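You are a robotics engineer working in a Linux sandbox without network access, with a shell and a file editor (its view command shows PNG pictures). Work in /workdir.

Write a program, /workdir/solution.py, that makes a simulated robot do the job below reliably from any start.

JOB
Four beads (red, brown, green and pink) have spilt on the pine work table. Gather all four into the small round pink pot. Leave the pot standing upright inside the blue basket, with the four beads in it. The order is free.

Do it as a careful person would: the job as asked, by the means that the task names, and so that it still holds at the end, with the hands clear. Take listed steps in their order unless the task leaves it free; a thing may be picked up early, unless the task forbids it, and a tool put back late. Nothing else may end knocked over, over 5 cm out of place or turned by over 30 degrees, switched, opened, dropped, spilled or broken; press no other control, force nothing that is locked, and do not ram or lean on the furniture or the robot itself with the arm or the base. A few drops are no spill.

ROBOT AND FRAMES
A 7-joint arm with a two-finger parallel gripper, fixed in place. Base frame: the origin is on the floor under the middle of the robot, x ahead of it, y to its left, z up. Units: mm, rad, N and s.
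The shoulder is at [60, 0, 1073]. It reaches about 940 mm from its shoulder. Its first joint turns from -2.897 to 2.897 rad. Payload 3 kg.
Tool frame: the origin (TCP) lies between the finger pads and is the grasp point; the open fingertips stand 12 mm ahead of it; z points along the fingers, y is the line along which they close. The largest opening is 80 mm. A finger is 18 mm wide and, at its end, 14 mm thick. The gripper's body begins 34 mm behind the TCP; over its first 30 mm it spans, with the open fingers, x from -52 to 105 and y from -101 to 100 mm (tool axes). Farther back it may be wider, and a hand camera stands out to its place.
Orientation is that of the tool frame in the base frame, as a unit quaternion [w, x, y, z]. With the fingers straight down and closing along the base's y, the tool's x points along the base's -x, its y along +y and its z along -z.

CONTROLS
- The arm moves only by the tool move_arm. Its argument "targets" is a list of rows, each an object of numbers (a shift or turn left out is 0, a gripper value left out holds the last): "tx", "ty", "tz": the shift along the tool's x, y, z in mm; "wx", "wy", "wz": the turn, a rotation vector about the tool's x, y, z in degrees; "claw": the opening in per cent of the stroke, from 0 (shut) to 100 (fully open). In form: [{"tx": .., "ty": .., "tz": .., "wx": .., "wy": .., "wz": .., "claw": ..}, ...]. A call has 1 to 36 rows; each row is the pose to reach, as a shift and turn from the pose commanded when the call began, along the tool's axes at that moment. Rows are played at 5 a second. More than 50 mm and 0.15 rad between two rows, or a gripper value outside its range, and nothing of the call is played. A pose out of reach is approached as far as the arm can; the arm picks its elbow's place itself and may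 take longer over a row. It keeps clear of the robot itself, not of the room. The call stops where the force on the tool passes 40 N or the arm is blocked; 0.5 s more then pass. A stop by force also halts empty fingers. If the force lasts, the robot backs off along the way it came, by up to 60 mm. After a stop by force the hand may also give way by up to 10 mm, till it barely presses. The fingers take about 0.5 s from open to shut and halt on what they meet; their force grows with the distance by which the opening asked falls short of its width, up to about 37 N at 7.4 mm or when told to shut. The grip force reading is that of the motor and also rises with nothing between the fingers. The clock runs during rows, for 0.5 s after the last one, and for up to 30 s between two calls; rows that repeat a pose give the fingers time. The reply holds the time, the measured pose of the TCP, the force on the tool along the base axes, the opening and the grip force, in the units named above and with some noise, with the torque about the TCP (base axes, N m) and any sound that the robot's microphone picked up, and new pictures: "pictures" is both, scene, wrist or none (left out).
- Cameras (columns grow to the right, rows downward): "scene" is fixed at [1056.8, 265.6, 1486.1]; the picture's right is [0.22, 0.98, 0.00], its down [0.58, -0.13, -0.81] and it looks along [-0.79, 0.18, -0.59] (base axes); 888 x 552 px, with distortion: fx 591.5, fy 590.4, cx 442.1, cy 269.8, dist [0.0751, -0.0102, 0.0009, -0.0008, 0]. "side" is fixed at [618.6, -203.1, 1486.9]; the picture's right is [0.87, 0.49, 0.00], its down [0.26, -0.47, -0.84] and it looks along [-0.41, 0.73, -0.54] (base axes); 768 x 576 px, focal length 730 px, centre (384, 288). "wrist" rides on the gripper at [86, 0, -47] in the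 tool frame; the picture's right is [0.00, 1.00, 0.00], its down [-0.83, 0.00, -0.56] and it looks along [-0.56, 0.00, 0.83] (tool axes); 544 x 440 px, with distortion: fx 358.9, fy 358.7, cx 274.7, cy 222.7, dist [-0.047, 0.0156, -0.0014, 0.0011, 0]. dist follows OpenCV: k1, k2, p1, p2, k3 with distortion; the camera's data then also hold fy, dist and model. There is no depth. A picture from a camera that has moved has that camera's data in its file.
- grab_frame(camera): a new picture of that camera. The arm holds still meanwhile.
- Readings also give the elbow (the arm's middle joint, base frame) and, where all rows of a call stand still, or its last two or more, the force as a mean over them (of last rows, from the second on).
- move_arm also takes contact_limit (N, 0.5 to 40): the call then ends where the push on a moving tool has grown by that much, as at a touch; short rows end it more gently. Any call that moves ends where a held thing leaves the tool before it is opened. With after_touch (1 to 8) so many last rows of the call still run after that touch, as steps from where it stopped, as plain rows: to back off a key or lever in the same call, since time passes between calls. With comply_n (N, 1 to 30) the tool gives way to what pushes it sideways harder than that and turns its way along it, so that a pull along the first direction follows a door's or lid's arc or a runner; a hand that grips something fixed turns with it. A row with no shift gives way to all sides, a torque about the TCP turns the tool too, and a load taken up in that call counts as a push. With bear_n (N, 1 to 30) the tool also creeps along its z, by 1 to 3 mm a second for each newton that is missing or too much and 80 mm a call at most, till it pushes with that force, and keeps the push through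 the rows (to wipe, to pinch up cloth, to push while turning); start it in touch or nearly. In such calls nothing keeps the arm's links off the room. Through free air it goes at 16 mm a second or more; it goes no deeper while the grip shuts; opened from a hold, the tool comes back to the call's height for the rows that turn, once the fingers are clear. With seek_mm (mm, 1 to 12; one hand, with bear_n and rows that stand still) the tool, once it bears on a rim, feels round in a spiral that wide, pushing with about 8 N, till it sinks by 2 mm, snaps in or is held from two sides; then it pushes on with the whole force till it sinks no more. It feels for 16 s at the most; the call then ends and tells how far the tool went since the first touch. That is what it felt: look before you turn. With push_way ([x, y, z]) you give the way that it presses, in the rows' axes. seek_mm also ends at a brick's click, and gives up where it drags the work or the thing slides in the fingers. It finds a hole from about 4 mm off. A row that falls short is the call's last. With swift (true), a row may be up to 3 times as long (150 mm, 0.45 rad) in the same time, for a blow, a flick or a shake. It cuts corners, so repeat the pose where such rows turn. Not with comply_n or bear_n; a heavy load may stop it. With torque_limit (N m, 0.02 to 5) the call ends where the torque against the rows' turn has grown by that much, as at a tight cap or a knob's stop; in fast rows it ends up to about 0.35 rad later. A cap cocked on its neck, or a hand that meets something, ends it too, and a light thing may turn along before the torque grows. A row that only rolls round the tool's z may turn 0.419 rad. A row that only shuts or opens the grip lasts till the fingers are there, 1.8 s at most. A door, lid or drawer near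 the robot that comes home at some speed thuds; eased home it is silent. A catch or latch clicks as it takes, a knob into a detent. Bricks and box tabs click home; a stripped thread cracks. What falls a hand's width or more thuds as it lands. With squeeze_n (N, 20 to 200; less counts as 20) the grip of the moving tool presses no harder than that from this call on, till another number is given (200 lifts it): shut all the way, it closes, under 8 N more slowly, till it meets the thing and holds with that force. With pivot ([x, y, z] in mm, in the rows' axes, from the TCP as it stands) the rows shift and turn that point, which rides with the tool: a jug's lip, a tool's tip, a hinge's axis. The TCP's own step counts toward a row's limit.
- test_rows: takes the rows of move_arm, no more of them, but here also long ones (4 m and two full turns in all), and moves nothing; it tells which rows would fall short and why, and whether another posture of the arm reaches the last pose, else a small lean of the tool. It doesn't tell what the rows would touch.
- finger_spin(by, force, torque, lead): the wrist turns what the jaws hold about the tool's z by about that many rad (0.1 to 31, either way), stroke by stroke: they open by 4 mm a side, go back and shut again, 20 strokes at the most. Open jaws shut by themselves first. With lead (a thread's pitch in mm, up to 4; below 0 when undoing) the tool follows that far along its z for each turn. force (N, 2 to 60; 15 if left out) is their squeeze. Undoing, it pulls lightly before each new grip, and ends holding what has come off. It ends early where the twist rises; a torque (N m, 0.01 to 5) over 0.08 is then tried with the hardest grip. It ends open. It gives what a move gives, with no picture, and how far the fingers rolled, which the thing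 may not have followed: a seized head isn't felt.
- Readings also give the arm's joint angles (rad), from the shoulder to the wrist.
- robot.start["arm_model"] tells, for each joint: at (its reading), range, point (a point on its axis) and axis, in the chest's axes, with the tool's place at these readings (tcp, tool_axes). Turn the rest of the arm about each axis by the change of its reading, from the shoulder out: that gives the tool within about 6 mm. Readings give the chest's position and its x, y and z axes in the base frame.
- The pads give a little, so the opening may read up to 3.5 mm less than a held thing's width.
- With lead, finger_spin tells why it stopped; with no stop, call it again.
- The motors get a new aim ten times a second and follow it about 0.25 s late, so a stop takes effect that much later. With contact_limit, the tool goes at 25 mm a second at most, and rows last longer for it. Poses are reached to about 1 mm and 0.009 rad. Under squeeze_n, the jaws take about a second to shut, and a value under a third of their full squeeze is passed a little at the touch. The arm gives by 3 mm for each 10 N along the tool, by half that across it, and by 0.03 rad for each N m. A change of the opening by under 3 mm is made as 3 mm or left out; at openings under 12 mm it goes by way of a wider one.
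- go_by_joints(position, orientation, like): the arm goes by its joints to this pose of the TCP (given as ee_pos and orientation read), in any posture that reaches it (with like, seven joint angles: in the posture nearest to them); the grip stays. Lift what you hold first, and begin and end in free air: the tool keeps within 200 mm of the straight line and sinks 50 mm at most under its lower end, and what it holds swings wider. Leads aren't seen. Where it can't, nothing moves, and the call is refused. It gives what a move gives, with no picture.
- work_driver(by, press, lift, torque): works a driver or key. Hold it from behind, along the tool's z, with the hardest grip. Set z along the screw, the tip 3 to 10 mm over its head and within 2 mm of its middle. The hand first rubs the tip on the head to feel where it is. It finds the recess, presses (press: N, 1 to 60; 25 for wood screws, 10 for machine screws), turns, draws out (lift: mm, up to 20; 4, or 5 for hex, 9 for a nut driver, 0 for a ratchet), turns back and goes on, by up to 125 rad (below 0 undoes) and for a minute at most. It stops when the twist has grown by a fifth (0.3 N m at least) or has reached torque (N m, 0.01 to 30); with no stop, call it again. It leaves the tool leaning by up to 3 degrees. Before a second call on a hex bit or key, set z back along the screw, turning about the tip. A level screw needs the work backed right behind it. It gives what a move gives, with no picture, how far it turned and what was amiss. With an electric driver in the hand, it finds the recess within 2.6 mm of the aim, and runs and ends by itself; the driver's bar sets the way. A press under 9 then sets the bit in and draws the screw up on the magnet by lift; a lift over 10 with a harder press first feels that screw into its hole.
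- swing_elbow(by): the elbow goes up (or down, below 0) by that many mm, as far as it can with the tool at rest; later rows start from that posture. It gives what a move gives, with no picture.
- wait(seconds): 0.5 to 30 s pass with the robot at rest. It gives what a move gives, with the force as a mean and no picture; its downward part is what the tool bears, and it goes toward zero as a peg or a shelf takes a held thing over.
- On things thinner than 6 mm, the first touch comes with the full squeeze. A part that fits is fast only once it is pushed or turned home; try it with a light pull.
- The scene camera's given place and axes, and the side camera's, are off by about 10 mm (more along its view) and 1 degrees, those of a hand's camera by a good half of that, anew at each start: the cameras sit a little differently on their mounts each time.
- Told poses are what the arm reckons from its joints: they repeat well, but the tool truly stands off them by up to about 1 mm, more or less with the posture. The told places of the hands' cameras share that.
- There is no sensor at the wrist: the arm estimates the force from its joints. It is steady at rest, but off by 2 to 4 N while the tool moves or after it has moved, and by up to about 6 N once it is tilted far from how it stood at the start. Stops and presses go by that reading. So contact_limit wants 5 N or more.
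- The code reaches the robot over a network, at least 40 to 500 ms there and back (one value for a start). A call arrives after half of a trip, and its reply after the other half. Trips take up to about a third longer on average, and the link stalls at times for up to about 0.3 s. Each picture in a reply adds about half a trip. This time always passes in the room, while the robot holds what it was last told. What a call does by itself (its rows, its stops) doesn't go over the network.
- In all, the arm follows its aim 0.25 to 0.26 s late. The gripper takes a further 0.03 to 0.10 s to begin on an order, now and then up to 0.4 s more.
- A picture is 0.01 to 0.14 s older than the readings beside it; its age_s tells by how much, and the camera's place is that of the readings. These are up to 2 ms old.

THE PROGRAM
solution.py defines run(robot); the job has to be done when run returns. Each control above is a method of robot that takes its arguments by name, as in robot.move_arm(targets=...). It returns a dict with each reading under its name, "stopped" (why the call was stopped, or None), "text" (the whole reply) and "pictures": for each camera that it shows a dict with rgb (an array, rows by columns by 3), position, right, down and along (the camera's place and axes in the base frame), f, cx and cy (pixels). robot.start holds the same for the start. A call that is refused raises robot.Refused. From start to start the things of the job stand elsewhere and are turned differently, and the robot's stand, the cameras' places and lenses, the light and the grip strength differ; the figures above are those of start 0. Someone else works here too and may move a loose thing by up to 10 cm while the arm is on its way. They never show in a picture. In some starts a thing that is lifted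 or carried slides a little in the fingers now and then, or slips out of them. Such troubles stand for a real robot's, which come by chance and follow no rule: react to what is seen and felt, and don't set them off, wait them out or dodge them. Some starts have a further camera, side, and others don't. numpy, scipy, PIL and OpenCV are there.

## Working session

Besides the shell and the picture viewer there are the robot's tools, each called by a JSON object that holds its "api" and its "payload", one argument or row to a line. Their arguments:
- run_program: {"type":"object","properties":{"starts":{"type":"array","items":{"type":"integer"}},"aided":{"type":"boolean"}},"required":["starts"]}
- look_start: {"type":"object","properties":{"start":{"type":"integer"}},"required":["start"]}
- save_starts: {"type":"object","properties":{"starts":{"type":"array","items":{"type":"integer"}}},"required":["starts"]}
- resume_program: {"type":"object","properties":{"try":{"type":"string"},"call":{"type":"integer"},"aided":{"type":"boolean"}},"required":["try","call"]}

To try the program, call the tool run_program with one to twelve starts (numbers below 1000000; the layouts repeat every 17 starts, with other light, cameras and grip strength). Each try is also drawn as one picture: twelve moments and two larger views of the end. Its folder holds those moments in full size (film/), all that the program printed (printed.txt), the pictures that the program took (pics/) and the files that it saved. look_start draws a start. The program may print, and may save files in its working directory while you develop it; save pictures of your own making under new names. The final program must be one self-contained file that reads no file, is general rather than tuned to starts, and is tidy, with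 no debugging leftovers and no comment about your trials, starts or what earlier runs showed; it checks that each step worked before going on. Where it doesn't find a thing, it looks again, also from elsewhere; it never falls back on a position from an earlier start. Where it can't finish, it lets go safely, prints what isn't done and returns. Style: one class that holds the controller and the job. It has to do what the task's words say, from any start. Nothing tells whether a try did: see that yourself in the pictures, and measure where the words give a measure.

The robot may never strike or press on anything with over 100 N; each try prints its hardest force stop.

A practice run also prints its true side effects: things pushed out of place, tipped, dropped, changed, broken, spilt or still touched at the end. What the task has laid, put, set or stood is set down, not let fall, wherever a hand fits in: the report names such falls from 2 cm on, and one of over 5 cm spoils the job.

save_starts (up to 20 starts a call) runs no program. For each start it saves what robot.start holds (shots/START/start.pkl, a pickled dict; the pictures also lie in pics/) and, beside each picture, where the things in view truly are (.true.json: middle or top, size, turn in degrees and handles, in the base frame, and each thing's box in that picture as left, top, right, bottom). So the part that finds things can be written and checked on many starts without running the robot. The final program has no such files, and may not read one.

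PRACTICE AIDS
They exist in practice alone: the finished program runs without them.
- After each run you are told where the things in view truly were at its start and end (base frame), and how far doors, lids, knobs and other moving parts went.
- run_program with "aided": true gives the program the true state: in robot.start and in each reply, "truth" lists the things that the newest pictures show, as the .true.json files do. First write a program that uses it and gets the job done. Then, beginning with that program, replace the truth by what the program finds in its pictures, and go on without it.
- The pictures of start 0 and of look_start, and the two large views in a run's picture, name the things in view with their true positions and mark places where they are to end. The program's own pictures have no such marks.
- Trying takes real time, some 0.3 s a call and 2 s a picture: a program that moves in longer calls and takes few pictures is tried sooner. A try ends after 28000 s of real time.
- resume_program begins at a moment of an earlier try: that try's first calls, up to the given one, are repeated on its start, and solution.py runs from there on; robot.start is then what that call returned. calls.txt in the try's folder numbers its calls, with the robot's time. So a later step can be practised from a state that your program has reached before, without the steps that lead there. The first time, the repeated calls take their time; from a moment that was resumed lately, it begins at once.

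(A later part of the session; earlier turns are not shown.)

```bash
cd /workdir && sed -n 1,420p dev/job.py
```

```text
"""Gather four spilt beads into the pink pot and stand the pot in the blue basket.

Lengths are in mm and angles in degrees. A tool pose is (x, y, z, yaw, roll, pitch): with no roll
and pitch the fingers point down; roll leans them along the closing line, pitch raises the camera.
A thing's place is (x, y, z of its foot, yaw). A step that fails raises RuntimeError.
"""
from contextlib import suppress
from itertools import product

import cv2
import numpy as np
from scipy.optimize import least_squares
from scipy.spatial.transform import Rotation

# Colours as (log red/green, log blue/green) less those of the pine; shadows hardly change them.
PALETTE = {
    "pine": (0.0, 0.0), "grey": (-0.15, 0.28), "pale blue": (-0.33, 0.42), "orange": (0.5, -0.65),
    "ochre": (0.05, -0.55), "pot": (0.09, 0.36), "basket": (-0.55, 0.52), "red": (1.0, 0.33),
    "brown": (0.32, -0.16), "green": (-0.53, -0.98), "pink": (0.18, 0.21),
}
LABEL = {name: index for index, name in enumerate(PALETTE)}
BEADS = ("red", "brown", "green", "pink")
BEAD_RADIUS, BEAD_HEIGHT = 9.5, 16.0

# Vessels: a rim with rounded corners, and walls that draw in by `taper` toward the foot.
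# Each `hides` a strip of the table that wide round its rim from the cameras.
VESSELS = {
    "pot": dict(half=(43.0, 43.0), corner=43.0, height=40.0, taper=3.5, wall=3.2, floor=4.0, hides=7.0),
    "basket": dict(half=(102.0, 138.0), corner=53.0, height=105.0, taper=20.0, wall=8.0, floor=4.0, hides=20.0),
}

USUAL_TABLE_HEIGHT = 750.0       # a first guess; the height is measured
CELL, MAP_CELLS = 3.0, 740       # the map of the table, centred on the shoulder
LEVELS = np.arange(1.0, 116.0, 6.0)
UPPER_ARM, FOREARM, FOREARM_SKEW = 326.6, 392.8, 12.1
WRIST_BACK, WRIST_ASIDE, WRIST_NEAREST, WRIST_REACH, WRIST_BEND = 207.0, 88.0, 260.0, 710.0, 27.0
TWIST_RANGE = (-190.0, 100.0)    # the hand's turn against the arm that the last joint allows
SHOULDER_SWING = 70.0            # how far the first joint may point away from the hand
CAMERA_PLACE, CAMERA_AXIS = np.array([86.0, 0.0, -47.0]), np.array([-0.562, 0.0, 0.827])
FULL_OPENING, BEAD_OPENING, RELEASE_OPENING, POT_OPENING, BASKET_OPENING = 80.0, 30.0, 22.5, 14.0, 30.0
POT_PITCH = 20.0                 # keeps the camera over the basket's rim
MARGINS = (-6.0, -3.0, 0.0, 1.5, 3.0, 5.0, 8.0, 12.0, 16.0)
UP = np.array([0.0, 0.0, 1.0, 0.0, 0.0, 0.0])


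def wrap(angle, low=-180.0, turn=360.0):
    return (angle - low) % turn + low


def heading(angle):
    return np.stack([np.cos(np.radians(angle)), np.sin(np.radians(angle))], -1)


def spin(xy, angle):
    """Points of the plane, turned about its origin."""
    cos, sin = heading(angle)
    return np.asarray(xy) @ np.array([[cos, sin], [-sin, cos]])


def tool_axes(poses):
    return Rotation.from_euler("ZXY", np.asarray(poses)[..., 3:] + (0, 0, 180), degrees=True).as_matrix()


def to_base(poses, points):
    """Points that ride with the tool, in the base frame, for one pose or many."""
    return points @ np.swapaxes(tool_axes(poses), -1, -2) + np.asarray(poses)[..., None, :3]


def in_batches(function, items, size):
    """A function's values for many items, worked out a batch at a time to spare memory."""
    return np.concatenate([function(batch) for batch in np.array_split(items, len(items) // size + 1)])


def box_points(low, high, step):
    """Points on the faces of a box."""
    ticks = [np.linspace(a, b, int(np.ceil((b - a) / step)) + 1) for a, b in zip(low, high)]
    points = np.array(list(product(*ticks)))
    return points[((points == low) | (points == high)).any(1)]


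def finger_points(opening):
    """Points on the two fingers, which bend outward behind their pads."""
    points = box_points((-9, 0, -34), (9, 14.5, 12), 4.0)
    points[:, 1] += opening / 2 + np.interp(points[:, 2], (-21, -6), (11, 0))
    return np.array([points, points * (1, -1, 1)])


BODY = np.vstack([
    box_points((-20, -102, -64), (20, 102, -34), 7.0), box_points((-20, -102, -135), (20, 102, -64), 14.0),
    box_points((-52, -17, -82), (-28, 17, -44), 8.0), box_points((75, -14, -85), (112, 14, -48), 9.0),
    box_points((30, -6, -98), (75, 6, -70), 12.0), box_points((-46, -46, -200), (46, 46, -105), 23.0),
    box_points((-30, -100, -145), (30, -46, -103), 15.0),
])
BEAD_SHAPE = np.vstack([np.column_stack([radius * heading(np.arange(0, 360, 20)), np.full(18, height)])
                        for radius, height in ((5, 0), (8.6, 4), (9.5, 8), (8.6, 12), (5, 16))])


def hand_points(*openings):
    return np.vstack([BODY] + [finger_points(opening).reshape(-1, 3) for opening in openings])


def shape_points(name, place):
    """Points whose convex hull is a bead or a vessel standing at a place."""
    points = BEAD_SHAPE
    if name in VESSELS:
        vessel, ways = VESSELS[name], heading(np.arange(2.5, 360, 5))
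        rim = np.sign(ways) * (np.array(vessel["half"]) - vessel["corner"]) + vessel["corner"] * ways
        points = np.vstack([np.column_stack([rim, np.full(len(rim), vessel["height"])]),
                            np.column_stack([rim - vessel["taper"] * ways, np.zeros(len(rim))])])
    return np.column_stack([spin(points[:, :2], place[3]), points[:, 2]]) + place[:3]


def rim_distance(name, place, xy):
    """How far points lie outside a vessel's rim, seen from above (below 0 inside it)."""
    vessel = VESSELS[name]
    over = np.abs(spin(xy - place[:2], -place[3])) - vessel["half"] + vessel["corner"]
    return np.linalg.norm(np.maximum(over, 0), axis=-1) + np.minimum(over.max(-1), 0) - vessel["corner"]


def vessel_skyline(name, place, xy, margin):
    """How low a point may come down at xy and still keep the margin from a vessel's wall."""
    vessel, outside = VESSELS[name], rim_distance(name, place, xy)
    inside = -outside - vessel["wall"] - margin
    wall = np.maximum(vessel["height"] * (1 - inside / vessel["taper"]), vessel["floor"])
    top = place[2] + np.where(inside < 0, vessel["height"] + margin, wall)
    if name == "basket":  # from outside, keep clear of its whole bounding box
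        outside = (np.abs(spin(xy - place[:2], -place[3])) - vessel["half"]).max(-1)
    return np.where(outside > margin, -np.inf, top)


def wall_slope(name):
    return np.degrees(np.arctan2(VESSELS[name]["taper"], VESSELS[name]["height"]))


def disc(radius):
    return cv2.getStructuringElement(cv2.MORPH_ELLIPSE, (2 * radius + 1, 2 * radius + 1))


def filled(shape, outline):
    """A mask of the convex hull of some pixels."""
    mask = np.zeros(shape, np.uint8)
    corners = np.round(np.clip(outline, -4000, 4000) * 16).astype(np.int32)
    return cv2.fillConvexPoly(mask, cv2.convexHull(corners), 1, shift=4) > 0


def blobs(mask, least_area):
    """The outlines of a mask's patches, without specks and thin fringes."""
    mask = cv2.morphologyEx(mask.astype(np.uint8), cv2.MORPH_OPEN, disc(2))
    outlines, _ = cv2.findContours(mask, cv2.RETR_EXTERNAL, cv2.CHAIN_APPROX_NONE)
    return [outline[:, 0] for outline in outlines if cv2.contourArea(outline) >= least_area]


def pine_colour(tones):
    """The colour of the table in some pictures: the yellowest large cluster of bright pixels."""
    pixels = np.vstack([tone[::4, ::4].reshape(-1, 3) for tone in tones])
    pixels = pixels[pixels[:, 2] > np.percentile(pixels[:, 2], 30)]
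    warmth = pixels[:, 0] - pixels[:, 1]
    low, high = np.percentile(warmth, (85, 95))
    colour = np.median(pixels[(warmth >= low) & (warmth <= high)], 0)
    for _ in range(5):
        colour = np.median(pixels[np.linalg.norm(pixels[:, :2] - colour[:2], axis=1) < 0.07], 0)
    return colour


def classify(tone, pine):
    """The palette's nearest colour for each pixel, or -1 where none is near."""
    colours = np.array(list(PALETTE.values()), np.float32)
    tolerances = 0.15 + 0.3 * np.linalg.norm(colours, axis=1)

    def labels(rows):
        gaps = np.linalg.norm(rows[..., None, :2] - pine[:2] - colours, axis=-1)
        nearest = gaps.argmin(-1)
        return np.where(gaps.min(-1) < tolerances[nearest], nearest, -1).astype(np.int8)

    return in_batches(labels, tone, 20)


class BeadJob:
    """The controller: what it knows of the table, how it moves the arm, and the job itself."""

    def __init__(self, robot):
        self.robot = robot
        start = robot.start
        self.shoulder = start["chest position"] + np.array(start["arm_model"]["point"][0]) @ start["chest axes"]
        self.read(start)
        self.mount = np.zeros(6)         # the hand camera's true place and turn against the told ones
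        self.table_z = USUAL_TABLE_HEIGHT
        self.pine = None                 # the table's colour in the hand camera
        self.fixed_pine = {}             # and in each fixed camera
        self.views = []                  # the hand camera's views from high up
        self.view = None                 # its latest view
        ticks = (np.arange(MAP_CELLS) - MAP_CELLS / 2) * CELL
        self.cells = np.stack(np.meshgrid(ticks, ticks), -1) + self.shoulder[:2]
        self.table_corners = None        # the cells (column, row) at the corners of the table's outline
        self.edge_room = None            # each cell's distance from the table's edge, below 0 off it
        self.open_air = None             # the cells on and off the table's edge where nothing stands
        self.solid = np.ones((len(LEVELS), MAP_CELLS, MAP_CELLS), bool)
        self.skylines = {}               # the height of the clutter for each margin, until the map changes
        self.places = {}                 # where the beads, the pot and the basket were last seen
        self.handled = set()             # the things that have been in the hand
        self.potted = set()              # the beads that lie in the pot
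        self.pot_shifted = False         # whether the beads may lie otherwise in the pot than was seen
        self.basket_home = None          # where the basket stood before it was drawn nearer
        self.held = None                 # the held thing's name
        self.load = None                 # its points in the tool frame
        self.taken_at = None             # the pose at which it was taken
        self.failed = []                 # poses at which a grip or a descent failed

    # ---------------------------------------------------------------- moving

    def read(self, reply):
        w, x, y, z = reply["orientation"]
        yaw, roll, pitch = Rotation.from_quat([x, y, z, w]).as_euler("ZXY", degrees=True)
        self.pose = np.array([*reply["ee_pos"], yaw, roll, wrap(pitch - 180)])
        self.width, self.joints = reply["gripper_width"], reply["joint angles"]

    def polar(self, poses):
        """Poses as (radius, azimuth, z, twist, roll, pitch) about the shoulder."""
        out = np.array(poses, float)
        away = out[..., :2] - self.shoulder[:2]
        out[..., 0] = np.linalg.norm(away, axis=-1)
        out[..., 1] = np.degrees(np.arctan2(away[..., 1], away[..., 0]))
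        out[..., 3] = wrap(out[..., 1] - out[..., 3], -225.0)
        return out

    def cartesian(self, polar):
        out = np.array(polar, float)
        out[..., 3] = out[..., 1] - out[..., 3]
        out[..., :2] = self.shoulder[:2] + out[..., :1] * heading(out[..., 1])
        return out

    def wrist(self, poses):
        """The way from the shoulder to the wrist joint: along the fingers, and across them."""
        along = tool_axes(poses)[..., 2]
        away = np.asarray(poses)[..., :3] - WRIST_BACK * along - self.shoulder
        axial = (away * along).sum(-1)
        return axial, np.sqrt((away ** 2).sum(-1) - axial ** 2) - WRIST_ASIDE

    def stretch(self, poses):
        return np.hypot(*self.wrist(poses))

    def bend(self, poses):
        """How far the hand is bent back against the forearm."""
        axial, across = self.wrist(poses)
        span = np.hypot(axial, across)
        corner = np.arccos(np.clip((FOREARM ** 2 + span ** 2 - UPPER_ARM ** 2) / (2 * FOREARM * span), -1, 1))
        return np.degrees(corner - np.arctan2(across, axial)) + FOREARM_SKEW

    def reachable(self, poses):
        twist = self.polar(poses)[..., 3]
        return ((self.stretch(poses) <= WRIST_REACH) & (self.bend(poses) <= WRIST_BEND)
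                & (twist >= TWIST_RANGE[0]) & (twist <= TWIST_RANGE[1]))

    def drawn_in(self, poses):
        """The poses, each moved toward the shoulder as far as it takes to reach it."""
        polar = self.polar(poses)
        for _ in range(6):
            polar[..., 0] -= np.maximum(self.stretch(self.cartesian(polar)) - WRIST_REACH, 0)
        return self.cartesian(polar)

    def rows(self, poses):
        """Poses as shifts and turns of the tool from where it stands."""
        axes, rows, last = tool_axes(self.pose), [], np.zeros(3)
        for pose in poses:
            turn = Rotation.from_matrix(axes.T @ tool_axes(pose)).as_rotvec(degrees=True)
            if np.linalg.norm(turn - last) > 180:
                turn *= 1 - 360 / np.linalg.norm(turn)
            values = [*((pose[:3] - self.pose[:3]) @ axes), *turn]
            rows.append({key: float(value) for key, value in zip(("tx", "ty", "tz", "wx", "wy", "wz"), values)})
            last = turn
        return rows

    def play(self, waypoints, step, turn=7.0, **options):
        """Go straight from waypoint to waypoint; tells whether nothing stopped the arm."""
        poses = [self.pose]
        for waypoint in waypoints:
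            last = poses[-1]
            change = np.concatenate([waypoint[:3] - last[:3], wrap(waypoint[3:] - last[3:])])
            count = int(max(np.linalg.norm(change[:3]) / step, np.abs(change[3:]).sum() / turn)) + 1
            poses += [last + change * (k + 1) / count for k in range(count)]
        poses = poses[1:] + poses[-1:]
        for batch in np.array_split(poses, (len(poses) + 23) // 24):
            reply = self.robot.move_arm(targets=self.rows(batch), **options)
            self.read(reply)
            if self.held and self.width < 1.0:
                name, self.held = self.held, None
                self.places[name] = np.array([*self.pose[:2], self.table_z, self.places[name][3]])
                raise RuntimeError(f"the {self.title(name)} slipped out of the fingers")
            if reply["stopped"] or np.linalg.norm(self.pose[:3] - batch[-1][:3]) > 8:
                return False
        return True

    def grip(self, opening):
        self.read(self.robot.move_arm(targets=[{"claw": 100 * opening / FULL_OPENING}] * 3))

    def arc(self, goal, count=None):
        """Poses from here to the goal on a curve round the shoulder."""
        start, end = self.polar(self.pose), self.polar(goal)
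        change = np.abs(end - start)
        length = np.hypot(change[0], np.radians(change[1]) * max(start[0], end[0]))
        count = count or int(max(length / 18, (change[1] + change[3:].sum()) / 6)) + 2
        return self.drawn_in(self.cartesian(np.linspace(start, end, count)))

    def moving_points(self):
        return np.vstack([hand_points(self.width), self.load]) if self.held else hand_points(self.width)

    def raised(self, pose, margin, over_table=0.0):
        """The pose, lifted as far as it takes to keep the hand and its load clear."""
        return pose + max(self.lowest(pose[None], self.moving_points(), margin, over_table)[0] - pose[2], 0) * UP

    def pass_over(self, goal):
        """Go to a pose over whatever is on the way, a load slowly and low; tells whether the arm got there."""
        path, points = self.arc(goal), self.moving_points()
        if self.held:
            floor = self.lowest(path, points, 18.0 if self.held == "pot" else 7.0, over_table=14.0)
        else:
            floor = np.maximum(self.lowest(path, points, 25.0, over_table=35.0), path[:, 2])
        apart = np.abs(np.arange(len(path))[:, None] - np.arange(len(path)))
        path[:, 2] = (floor - 25.0 * np.maximum(apart - 1, 0)).max(1)
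        path = self.drawn_in(path)
        if self.held:
            return self.play([path[0], *path, path[-1], goal], 20.0)
        return self.play([path[0], *path[:-1:2], path[-1], path[-1], goal], 45.0)

    def straighten_arm(self):
        """Go up into free air, and there bring the elbow back into line between the shoulder and the hand."""
        radius, azimuth, z, twist = self.polar(self.pose)[:4]
        radius, z, twist = np.clip(radius, 450, 550), max(z, self.table_z + 260), np.clip(twist, *TWIST_RANGE)
        if self.pass_over(self.cartesian([radius, azimuth, z, twist, 0, 0])):
            turn = np.roll(Rotation.from_matrix(tool_axes(self.pose)).as_quat(), 1).tolist()
            like = [float(angle) for angle in (np.radians(azimuth), 0, 0, self.joints[3], 0, 0.9, np.radians(twist))]
            with suppress(self.robot.Refused):
                self.read(self.robot.go_by_joints(position=self.pose[:3].tolist(), orientation=turn, like=like))

    def travel(self, goal):
        """Go to a pose, and if the hand is empty, in a sound posture; tells whether the arm got there."""
        arrived = self.pass_over(goal)
        if not self.held and abs(np.degrees(self.joints[0]) - self.polar(self.pose)[1]) > SHOULDER_SWING:
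            self.straighten_arm()
            arrived = self.pass_over(goal)
        if not arrived:
            self.failed.append(goal)
        return arrived

    def hover(self, pose, height):
        """Go to stand over a pose, higher than asked if something is in the way there."""
        if not self.travel(self.raised(pose + height * UP, 5.0)):
            raise RuntimeError("the arm did not get to where it was sent")

    def descend(self, goal, slow):
        """Come down to a pose, feeling for a touch, and creep over the last `slow` mm."""
        goal = np.array(goal)
        return (self.play([goal + max(self.pose[2] - goal[2], slow) * UP, goal + slow * UP], 5.0, contact_limit=8)
                and self.play([goal], 1.2, contact_limit=8))

    def rise(self, by):
        if not self.play([self.drawn_in(self.pose + by * UP)], 12.0):
            raise RuntimeError("the hand could not rise")

    def choose(self, poses, scores):
        """The best of the poses that the arm can come down to from above."""
        scores = np.where(self.reachable(poses), scores, -np.inf)
        scores -= 0.004 * np.abs(self.polar(poses)[:, 3] - self.polar(self.pose)[3])
        for bad in self.failed:
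            near = np.linalg.norm(poses[:, :2] - bad[:2], axis=1) < 12
            scores -= 8.0 * (near & (np.abs(wrap(poses[:, 3] - bad[3])) < 25))
        for _ in range(15):
            best = scores.argmax()
            if scores[best] == -np.inf:
                break
            path = [*self.arc(poses[best] + 60 * UP, 24)[1:], poses[best]]
            if "would fall short" not in self.robot.test_rows(targets=self.rows(path))["text"]:
                return best
            scores[np.abs(wrap(poses[:, 3:] - poses[best, 3:])).max(1) < 8] = -np.inf
        raise RuntimeError("no pose in reach fits")

    # ---------------------------------------------------------------- cameras

    def hand_parts(self):
        """Convex sets of points for what hides part of the hand camera's picture."""
        fingers = finger_points(self.width)
        fingers = fingers[:, np.argsort(fingers[0, :, 2])]
        parts = [part for finger in fingers for part in np.array_split(finger, 6)]
        if self.held:
            parts += [self.load, box_points((-9, -10, -34), (9, 10, 12), 50.0)]
        return [to_base(self.pose, part) for part in parts]

    def make_view(self, picture, on_hand):
        light = np.log(cv2.GaussianBlur(picture["rgb"].astype(np.float32), (0, 0), 1.0) + 4)
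        return dict(
            tone=np.dstack([light[..., 0] - light[..., 1], light[..., 2] - light[..., 1], light.mean(-1)]),
            position=np.array(picture["position"]),
            axes=np.column_stack([picture["right"], picture["down"], picture["along"]]),
            lens=np.array([[picture["f"], 0, picture["cx"]],
                           [0, picture.get("fy", picture["f"]), picture["cy"]], [0, 0, 1]]),
            dist=np.array(picture.get("dist", np.zeros(5)), float),
            hand=self.hand_parts() if on_hand else [])

    def camera(self, view):
        if not view["hand"]:
            return view["position"], view["axes"]
        turn = Rotation.from_rotvec(self.mount[3:], degrees=True).as_matrix()
        return view["position"] + view["axes"] @ self.mount[:3], view["axes"] @ turn

    def project(self, view, points):
        """The pixels at which points show; far outside the picture for those behind the camera."""
        position, axes = self.camera(view)
        local = (np.asarray(points) - position) @ axes
        flat = local[..., :2] / np.maximum(local[..., 2:], 1.0)
        x, y = flat[..., 0], flat[..., 1]
        k1, k2, p1, p2, k3 = view["dist"]
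        square = np.minimum(x * x + y * y, 2.0)
        gain = 1 + square * (k1 + square * (k2 + square * k3))
        skew = 2 * np.clip(p1 * y + p2 * x, -0.02, 0.02)
        bent = flat * (gain + skew)[..., None] + square[..., None] * (p2, p1)
        return bent * np.diag(view["lens"])[:2] + view["lens"][:2, 2]

    def locate(self, view, pixel, z):
        """The point at a height that shows at a pixel."""
        position, axes = self.camera(view)
```

```bash
cd /workdir && sed -n 420,800p dev/job.py
```

```text
        position, axes = self.camera(view)
        flat = cv2.undistortPoints(np.array([[pixel]], float), view["lens"], view["dist"])[0, 0]
        ray = axes @ (*flat, 1.0)
        return position + ray * (z - position[2]) / min(ray[2], -0.05)

    def label(self, view, pine):
        """Add to a view its pixels' colours, and which of them neither the hand nor the border hides."""
        shape = view["tone"].shape[:2]
        hidden = np.ones(shape, np.uint8)
        hidden[3:-3, 3:-3] = 0
        hand = np.zeros(shape, np.uint8)
        for part in view["hand"]:
            hand |= filled(shape, self.project(view, part))
        view["open"] = (hidden | cv2.dilate(hand, disc(12))) == 0
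        view["labels"] = classify(view["tone"], pine)
        shade, off_colour = pine[2] - view["tone"][..., 2], np.linalg.norm(view["tone"][..., :2] - pine[:2], axis=-1)
        tolerance = np.interp(shade, (0.6, 1.3, 1.6), (0.15, 0.04, 0.0))  # dark things mirror the pine's colour
        view["bare"] = (view["labels"] == LABEL["pine"]) & (off_colour < tolerance) & view["open"]
        view["clean"] = view["bare"] & (off_colour < 0.085)
        return view

    def sample(self, view, mask, xy, z):
        """A mask's values where the points at xy and height z show; False outside the picture."""
        def values(batch):
            pixels = np.rint(self.project(view, np.column_stack([batch, np.full(len(batch), z)])))
            column, row = np.clip(pixels, 0, np.array(mask.shape[::-1]) - 1).astype(int).T
            return mask[row, column] & view["open"][row, column]

        return in_batches(values, xy, 40000)

    def shoot(self):
        return self.make_view(self.robot.grab_frame(camera="wrist")["pictures"]["wrist"], True)

    def aim(self, target, distance, twists=range(-170, 91, 26), pitch=30.0):
        """Point the hand camera at a spot as well as the arm can, turning the hand no more than need be."""
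        azimuth = self.polar([*target[:2], 0, 0, 0, 0])[1]
        poses = np.array([[0, 0, 0, azimuth - twist, 0, pitch - less] for twist in twists for less in (0, 15)], float)
        poses[:, :3] = (*target[:2], self.table_z) - tool_axes(poses) @ (CAMERA_PLACE + distance * CAMERA_AXIS)
        if self.pine is not None:
            poses[:, 2] = np.maximum(poses[:, 2], self.lowest(poses, self.moving_points(), 25.0))
        near = self.drawn_in(poses)
        cost = np.linalg.norm((near - poses)[:, :2], axis=1) + 1000.0 * (self.bend(near) > WRIST_BEND)
        cost += np.maximum(WRIST_NEAREST - self.stretch(near), 0)
        cost += 0.1 * np.abs(self.polar(near)[:, 3] - self.polar(self.pose)[3]) + 5.0 * (pitch - poses[:, 5])
        for bad in self.failed:
            cost += 50.0 * (np.linalg.norm(near[:, :3] - bad[:3], axis=1) < 15)
        self.travel(near[cost.argmin()])

    # ---------------------------------------------------------------- finding things

    @staticmethod
    def title(name):
        return f"{name} bead" if name in BEADS else name

    def within(self, vessel, xy):
        return vessel in self.places and rim_distance(vessel, self.places[vessel], np.asarray(xy[:2])) < -10

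    def ground(self, name, xy):
        """The height of what a thing at xy stands on."""
        below = {"basket": (), "pot": ("basket",)}.get(name, ("basket", "pot"))
        return self.table_z + sum(VESSELS[vessel]["floor"] for vessel in below if self.within(vessel, xy))

    def match(self, view, outline, name, place):
        """How well a patch covers a thing's silhouette, and how much of that silhouette is in view."""
        pixels = self.project(view, shape_points(name, place))
        model = filled(view["open"].shape, pixels) & view["open"]
        patch = cv2.fillPoly(np.zeros(model.shape, np.uint8), [outline], 1).astype(bool) & view["open"]
        if name in VESSELS:
            patch |= model & filled(model.shape, outline)
        whole = cv2.contourArea(cv2.convexHull(pixels.astype(np.float32)))
        return (model & patch).sum() / max((model | patch).sum(), 1), min(model.sum() / max(whole, 1), 1.0)

    def spot_bead(self, view, name, outline):
        """Take a patch for a bead; it matches worse the more other things crowd round it."""
        centre = cv2.moments(outline)
        pixel = np.array([centre["m10"], centre["m01"]]) / centre["m00"]
        z = self.ground(name, self.locate(view, pixel, self.table_z + BEAD_HEIGHT / 2))
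        place = np.array([*self.locate(view, pixel, z + BEAD_HEIGHT / 2)[:2], z, 0.0])
        match, share = self.match(view, outline, name, place)
        others = np.isin(view["labels"], [LABEL[colour] for colour in ("orange", "ochre", "pale blue", *BEADS)])
        ring = place[:2] + 1.8 * BEAD_RADIUS * heading(np.arange(0, 360, 15))
        crowd = self.sample(view, others, ring, z + BEAD_HEIGHT / 2).mean()
        return place, match - 0.4 * max(crowd - 0.2, 0), share

    def spot_vessel(self, view, name, outline):
        """Fit the silhouette of the pot or the basket to a patch's outline."""
        hull = filled(view["open"].shape, outline)
        border = view["open"] & (cv2.erode(hull.astype(np.uint8), disc(4)) == 0)
        edge = outline[border[outline[:, 1], outline[:, 0]]]
        edge = edge[::len(edge) // 120 + 1].astype(float)
        guess = self.locate(view, outline.mean(0), self.table_z + 0.6 * VESSELS[name]["height"])
        z, ways = self.ground(name, guess), heading(np.arange(0, 360, 3)).T
        if len(edge) < 20:
            return np.array([*guess[:2], z, 0.0]), 0.0, 0.0

        def place_of(x):
            return np.array([x[0], x[1], z, x[2] if name == "basket" else 0.0])

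        def gaps(x):
            return (edge @ ways - (self.project(view, shape_points(name, place_of(x))) @ ways).max(0)).max(1)

        starts = [(*guess[:2], yaw) for yaw in (0, 60, 120)] if name == "basket" else [guess[:2]]
        rough = min((least_squares(gaps, x, loss="soft_l1", f_scale=3.0, max_nfev=25) for x in starts),
                    key=lambda fit: fit.cost)
        place = place_of(least_squares(gaps, rough.x, loss="cauchy", f_scale=1.5, max_nfev=25).x)
        return place, *self.match(view, outline, name, place)

    def sightings(self, view, name):
        """Where a view may show a thing on the table: (place, match, share in view), best first."""
        mask = view["labels"] == LABEL[name]
        if name in BEADS:
            fringe = np.isin(view["labels"], (-1, LABEL["pink"]))
            gleam = fringe | (view["labels"] == LABEL["grey"])
            outlines = [outline for patches in (mask, mask | fringe, mask | gleam)
                        for outline in blobs(patches & view["open"], 25)
                        if mask[filled(mask.shape, outline)].mean() > 0.5]
            found = [self.spot_bead(view, name, outline) for outline in outlines]
        else:
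            if name == "pot":
                mask |= view["labels"] == LABEL["pink"]
            outlines = blobs(mask, 800 if name == "pot" else 6000)
            found = [self.spot_vessel(view, name, outline) for outline in outlines]
        best = []
        for seen in sorted(found, key=lambda seen: -seen[1]):
            if (self.on_map(self.edge_room, seen[0][:2]) > (-150 if name == "basket" else -45)
                    and all(np.linalg.norm(seen[0][:2] - other[0][:2]) > 12 for other in best)):
                best.append(seen)
        return best

    def notice(self, view, name, sought):
        """Note the place of a thing if a view shows it well; of a vessel that is sought, a part will do."""
        least_match, least_share = (0.62, 0.9) if name in BEADS else (0.85, 0.25 if sought else 0.8)
        for place, match, share in self.sightings(view, name):
            known = self.places.get(name)
            far = known is not None and np.linalg.norm(place[:2] - known[:2]) > 130
            close = name in BEADS and np.linalg.norm(place[:3] - view["position"]) < 170
            if match >= least_match + 0.1 * (far or close) and share >= least_share:
                self.settle(name, place)
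                return True
        return False

    def settle(self, name, place):
        """Take a place as a thing's own, and that spot out of the map of the clutter."""
        if name == "pot":
            self.pot_shifted |= name not in self.places or np.linalg.norm(place[:2] - self.places[name][:2]) > 5
        self.places[name] = place
        if name == "basket":
            foot = rim_distance(name, place, self.cells) < -VESSELS[name]["taper"] - 15
            self.set_table(np.vstack([self.table_corners, np.argwhere(foot)[:, ::-1]]))
        self.skylines.clear()
        if name in VESSELS:
            self.solid[0, rim_distance(name, place, self.cells) < VESSELS[name]["hides"]] = False
        else:
            self.solid[0, np.linalg.norm(self.cells - place[:2], axis=-1) < BEAD_RADIUS + 7] = False

    def observe(self, name):
        """Take a picture from here and bring the map up to date; tells whether it shows the thing."""
        self.view = self.label(self.shoot(), self.pine)
        self.carve(self.view)
        for other in (*VESSELS, *BEADS):
            if other not in (name, self.held, *self.potted):
                self.notice(self.view, other, False)
        return self.notice(self.view, name, True)

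    def find(self, name):
        """Look closely at a thing; if it has gone, look from farther off, then all over the table."""
        close = 400.0 if name == "basket" else 225.0
        for attempt in range(2):
            for distance in (close, close + 130) if name in self.places else ():
                self.aim(self.places[name], distance)
                if self.observe(name) and (distance == close or name == "basket" or self.confirm(name, close)):
                    return
            self.places.pop(name, None)
            for target, distance, twist, pitch in self.survey_plan(attempt + 1):
                self.aim(target, distance, (twist,), pitch)
                if self.observe(name) and self.confirm(name, close):
                    return
        self.places.pop(name, None)
        raise RuntimeError(f"the {self.title(name)} is nowhere to be seen")

    def confirm(self, name, distance):
        self.aim(self.places[name], distance)
        return self.observe(name)

    def inspect_pot(self):
        """Look into the pot and note which beads lie in it, and where."""
        self.find("pot")
        seen = self.beads_in_pot(self.view)
        if self.potted - set(seen):
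            twist = self.polar(self.pose)[3]
            self.aim(self.places["pot"], 250.0, (twist - 70 if twist > -100 else twist + 70,), 22.0)
            if self.observe("pot"):
                seen = {**seen, **self.beads_in_pot(self.view)}
        self.places.update(seen)
        self.potted, self.pot_shifted = set(seen), False

    def beads_in_pot(self, view):
        """The beads that a view shows in the pot, whose floor tells the tint of the light in there.

        Only the pink bead can be confused with the pot itself, so a fleck of colour will do for the others.
        """
        pot = self.places["pot"]
        floor = np.column_stack([pot[:2] + 33 * heading(np.arange(0, 360, 15)), np.full(24, pot[2] + 4)])
        pixels = view["tone"][filled(view["open"].shape, self.project(view, floor)) & view["open"], :2]
        pixels = pixels[np.linalg.norm(pixels - self.pine[:2] - PALETTE["pot"], axis=1) < 0.3]
        tint = np.median(pixels, 0) - PALETTE["pot"] if len(pixels) > 50 else self.pine[:2]
        inside = dict(view, labels=classify(view["tone"], tint))
        seen = {}
        for bead in BEADS:
            untouched = bead in self.places and bead not in self.handled
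            if bead == self.held or (untouched and not self.within("pot", self.places[bead])):
                continue
            for place, match, _ in self.sightings(inside, bead):
                if match > (0.45 if bead == "pink" else 0.15) and np.linalg.norm(place[:2] - pot[:2]) < 31:
                    seen.setdefault(bead, place)
        return seen

    # ---------------------------------------------------------------- the survey and the map

    def on_map(self, grid, xy):
        index = np.clip(np.rint((xy - self.cells[0, 0]) / CELL), 0, MAP_CELLS - 1).astype(int)
        return grid[index[..., 1], index[..., 0]]

    def outline_table(self, views):
        """The table top: the hull of the largest patch that is pine in all the views that show it."""
        xy = self.cells.reshape(-1, 2)
        shown = sum(self.sample(view, view["open"], xy, self.table_z).astype(int) for view in views)
        pine = sum(self.sample(view, view["clean"], xy, self.table_z).astype(int) for view in views)
        mask = ((pine > 0) & (pine >= 0.7 * shown)).astype(np.uint8).reshape(MAP_CELLS, MAP_CELLS)
        patches = blobs(cv2.morphologyEx(mask, cv2.MORPH_OPEN, disc(6)), 2000)
        if not patches:
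            raise RuntimeError("the table is nowhere to be seen")
        self.set_table(max(patches, key=cv2.contourArea))

    def set_table(self, cells):
        """Take the hull of some cells (column, row) as the table top."""
        self.table_corners = cv2.convexHull(cells.astype(np.int32))[:, 0]
        top = filled(self.solid[0].shape, self.table_corners).astype(np.uint8)
        self.edge_room = CELL * (cv2.distanceTransform(top, cv2.DIST_L2, 5)
                                 - cv2.distanceTransform(1 - top, cv2.DIST_L2, 5))
        stand = MAP_CELLS / 2 + 300 / CELL * heading(np.arange(0, 360, 30))
        in_front = filled(top.shape, np.vstack([self.table_corners, stand]))
        self.open_air = (self.edge_room < 15) & (in_front | (self.edge_room > -75))
        self.skylines.clear()

    def survey_plan(self, round_):
        """Views (target, distance, twist, pitch) of all the table in reach, other ones each round."""
        away = self.cells[self.edge_room > 0] - self.shoulder[:2]
        radii, azimuths = np.linalg.norm(away, axis=1), np.degrees(np.arctan2(away[:, 1], away[:, 0]))
        plan = []
        for radius, distance, twists, pitches in ((430, 380, (60, -40, -130), (30, 15, 35)),
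                                                  (770, 420, (-180, -110, 0), (35, 25, 8))):
            ring = azimuths[np.abs(radii - radius) < 120]
            if len(ring) == 0:
                continue
            low, high = np.percentile(ring, (1, 99))
            count = int(np.radians(high - low) * radius / 330) + 1 + round_ // 2
            spots = [low + (high - low) * (k + 0.5) / count for k in range(count)]
            if plan:
                spots.reverse()
            plan += [(self.shoulder[:2] + radius * heading(azimuth), distance,
                      twists[(k + round_) % 3], pitches[(k + round_) % 3]) for k, azimuth in enumerate(spots)]
        return plan

    def shoot_from(self, plan):
        for target, distance, twist, pitch in plan:
            self.aim(target, distance, (twist,), pitch)
            self.views.append(self.shoot())

    def survey(self):
        """Look over the table, measure its height and the hand camera's mount, and map what is on it."""
        fixed = {camera: self.make_view(picture, False)
                 for camera, picture in self.robot.start["pictures"].items() if camera != "wrist"}
        self.fixed_pine = {camera: pine_colour([view["tone"]]) for camera, view in fixed.items()}
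        self.outline_table([self.label(view, self.fixed_pine[camera]) for camera, view in fixed.items()])
        self.grip(FULL_OPENING)
        for round_ in range(3):
            self.shoot_from(self.survey_plan(round_))
            pine = pine_colour([view["tone"] for view in self.views])
            self.outline_table([self.label(view, pine) for view in self.views])
            self.calibrate()
            if len(self.places) == len(BEADS) + 1:
                break
        if "pot" not in self.places:
            raise RuntimeError("the pot is nowhere to be seen")
        middle = np.mean([place[:2] for place in self.places.values()] + [self.places["pot"][:2]] * 3, 0)
        self.shoot_from([(middle, 300, twist, pitch) for twist, pitch in ((-170, 5), (-80, 45), (10, 20), (80, 0))])
        for _ in range(2):
            for view in self.views:
                self.label(view, pine)
            self.calibrate()
        self.outline_table(self.views)
        self.pine = pine
        for view in self.views:
            self.carve(view)
        for name, place in list(self.places.items()):
            self.settle(name, place)
        baskets = [seen for view in self.views for seen in self.sightings(view, "basket") if seen[1] > 0.8]
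        if baskets:
            self.places["basket"] = max(baskets, key=lambda seen: seen[1] * seen[2])[0]

    def calibrate(self):
        """Fit the camera's mount, the table's height and the things' places to all their sightings."""
        tracks = {}
        for name in ("pot", *BEADS):
            height = VESSELS["pot"]["height"] * 0.7 if name == "pot" else BEAD_HEIGHT / 2
            seen = [(view, place, match) for view in self.views for place, match, share in self.sightings(view, name)
                    if match > (0.8 if name == "pot" else 0.62) and share > 0.9]
            groups = [[one for one in seen if np.linalg.norm(one[1][:2] - place[:2]) < 30] for _, place, _ in seen]
            if groups:
                group = max(groups, key=lambda members: sum(match - 0.55 for _, _, match in members))
                tracks[name] = (height, np.median([place[:2] for _, place, _ in group], 0),
                                [(view, self.project(view, place[:3] + (0, 0, height))) for view, place, _ in group])

        def errors(x):
            self.mount = x[:6]
            pixels = [self.project(view, (*xy, x[6] + height)) - pixel
                      for (height, _, track), xy in zip(tracks.values(), x[7:].reshape(-1, 2))
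                      for view, pixel in track]
            return np.concatenate([x[:3] / 20, x[3:6] / 2, [(x[6] - USUAL_TABLE_HEIGHT) / 100], *pixels])

        x = np.concatenate([self.mount, [self.table_z], *[xy for _, xy, _ in tracks.values()]])
        for loss, scale in (("soft_l1", 1.5), ("cauchy", 0.8)):
            x = least_squares(errors, x, loss=loss, f_scale=scale).x
        self.mount, self.table_z = x[:6], x[6]
        self.places = {name: np.array([*xy, self.table_z, 0.0]) for name, xy in zip(tracks, x[7:].reshape(-1, 2))}

    def carve(self, view):
        """Clear from the map all the space through which a view shows the bare table."""
        self.skylines.clear()
        rows, columns = np.nonzero(self.solid[0] & (self.edge_room > -150))
        for level, height in enumerate(LEVELS):
            free = self.sample(view, view["bare"], self.cells[rows, columns], self.table_z + height)
            self.solid[level, rows[free], columns[free]] = False
            if level == 0:
                rows, columns = rows[~free], columns[~free]

    def clutter(self, margin):
        """The height of all but the job's things over the table, grown by a margin; -inf on bare pine."""
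        if margin not in self.skylines:
            heights = (self.solid * (LEVELS + 3).astype(np.uint8)[:, None, None]).max(0)
            heights[~self.solid[0] | self.open_air] = 0
            grow = cv2.dilate if margin > 0 else cv2.erode
            heights = grow(cv2.morphologyEx(heights, cv2.MORPH_OPEN, disc(1)), disc(round(abs(margin) / CELL)))
            self.skylines[margin] = np.where(heights > 0, heights + min(margin, 8.0), -np.inf)
        return self.table_z + self.skylines[margin]

    def skyline(self, xy, margin, without=()):
        """How low a point may come down at xy and keep the margin from everything on the table."""
        top = self.on_map(self.clutter(margin), xy)
        for name, place in self.places.items():
            if name in (self.held, *without) or (self.held == "pot" and name in self.potted):
                continue
            if name in VESSELS:
                top = np.maximum(top, vessel_skyline(name, place, xy, margin))
            else:
                near = np.linalg.norm(xy - place[:2], axis=-1) < BEAD_RADIUS + margin
                top = np.where(near, np.maximum(top, place[2] + BEAD_HEIGHT + 0.6 * margin), top)
        return top

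    def lowest(self, poses, points, margin, over_table=0.0, without=()):
        """For each pose, the lowest z of the tool at which its points keep clear."""
        def lift(batch):
            placed = to_base(batch, points)
            top = np.maximum(self.skyline(placed[..., :2], margin, without), self.table_z + over_table)
            return (top - placed[..., 2]).max(-1)

        return poses[:, 2] + in_batches(lift, poses, 40)

    def room(self, poses, points, without=()):
        """The widest margin that each pose keeps; below 0, a measure of how far it collides."""
        room, left = np.zeros(len(poses)), np.arange(len(poses))
        for margin in reversed(MARGINS):
            depth = self.lowest(poses[left], points, margin, without=without) - poses[left, 2]
            room[left] = margin - np.maximum(depth, 0) / 5
            left = left[depth > 0]
            if len(left) == 0:
                break
        return room

    # ---------------------------------------------------------------- the beads
```

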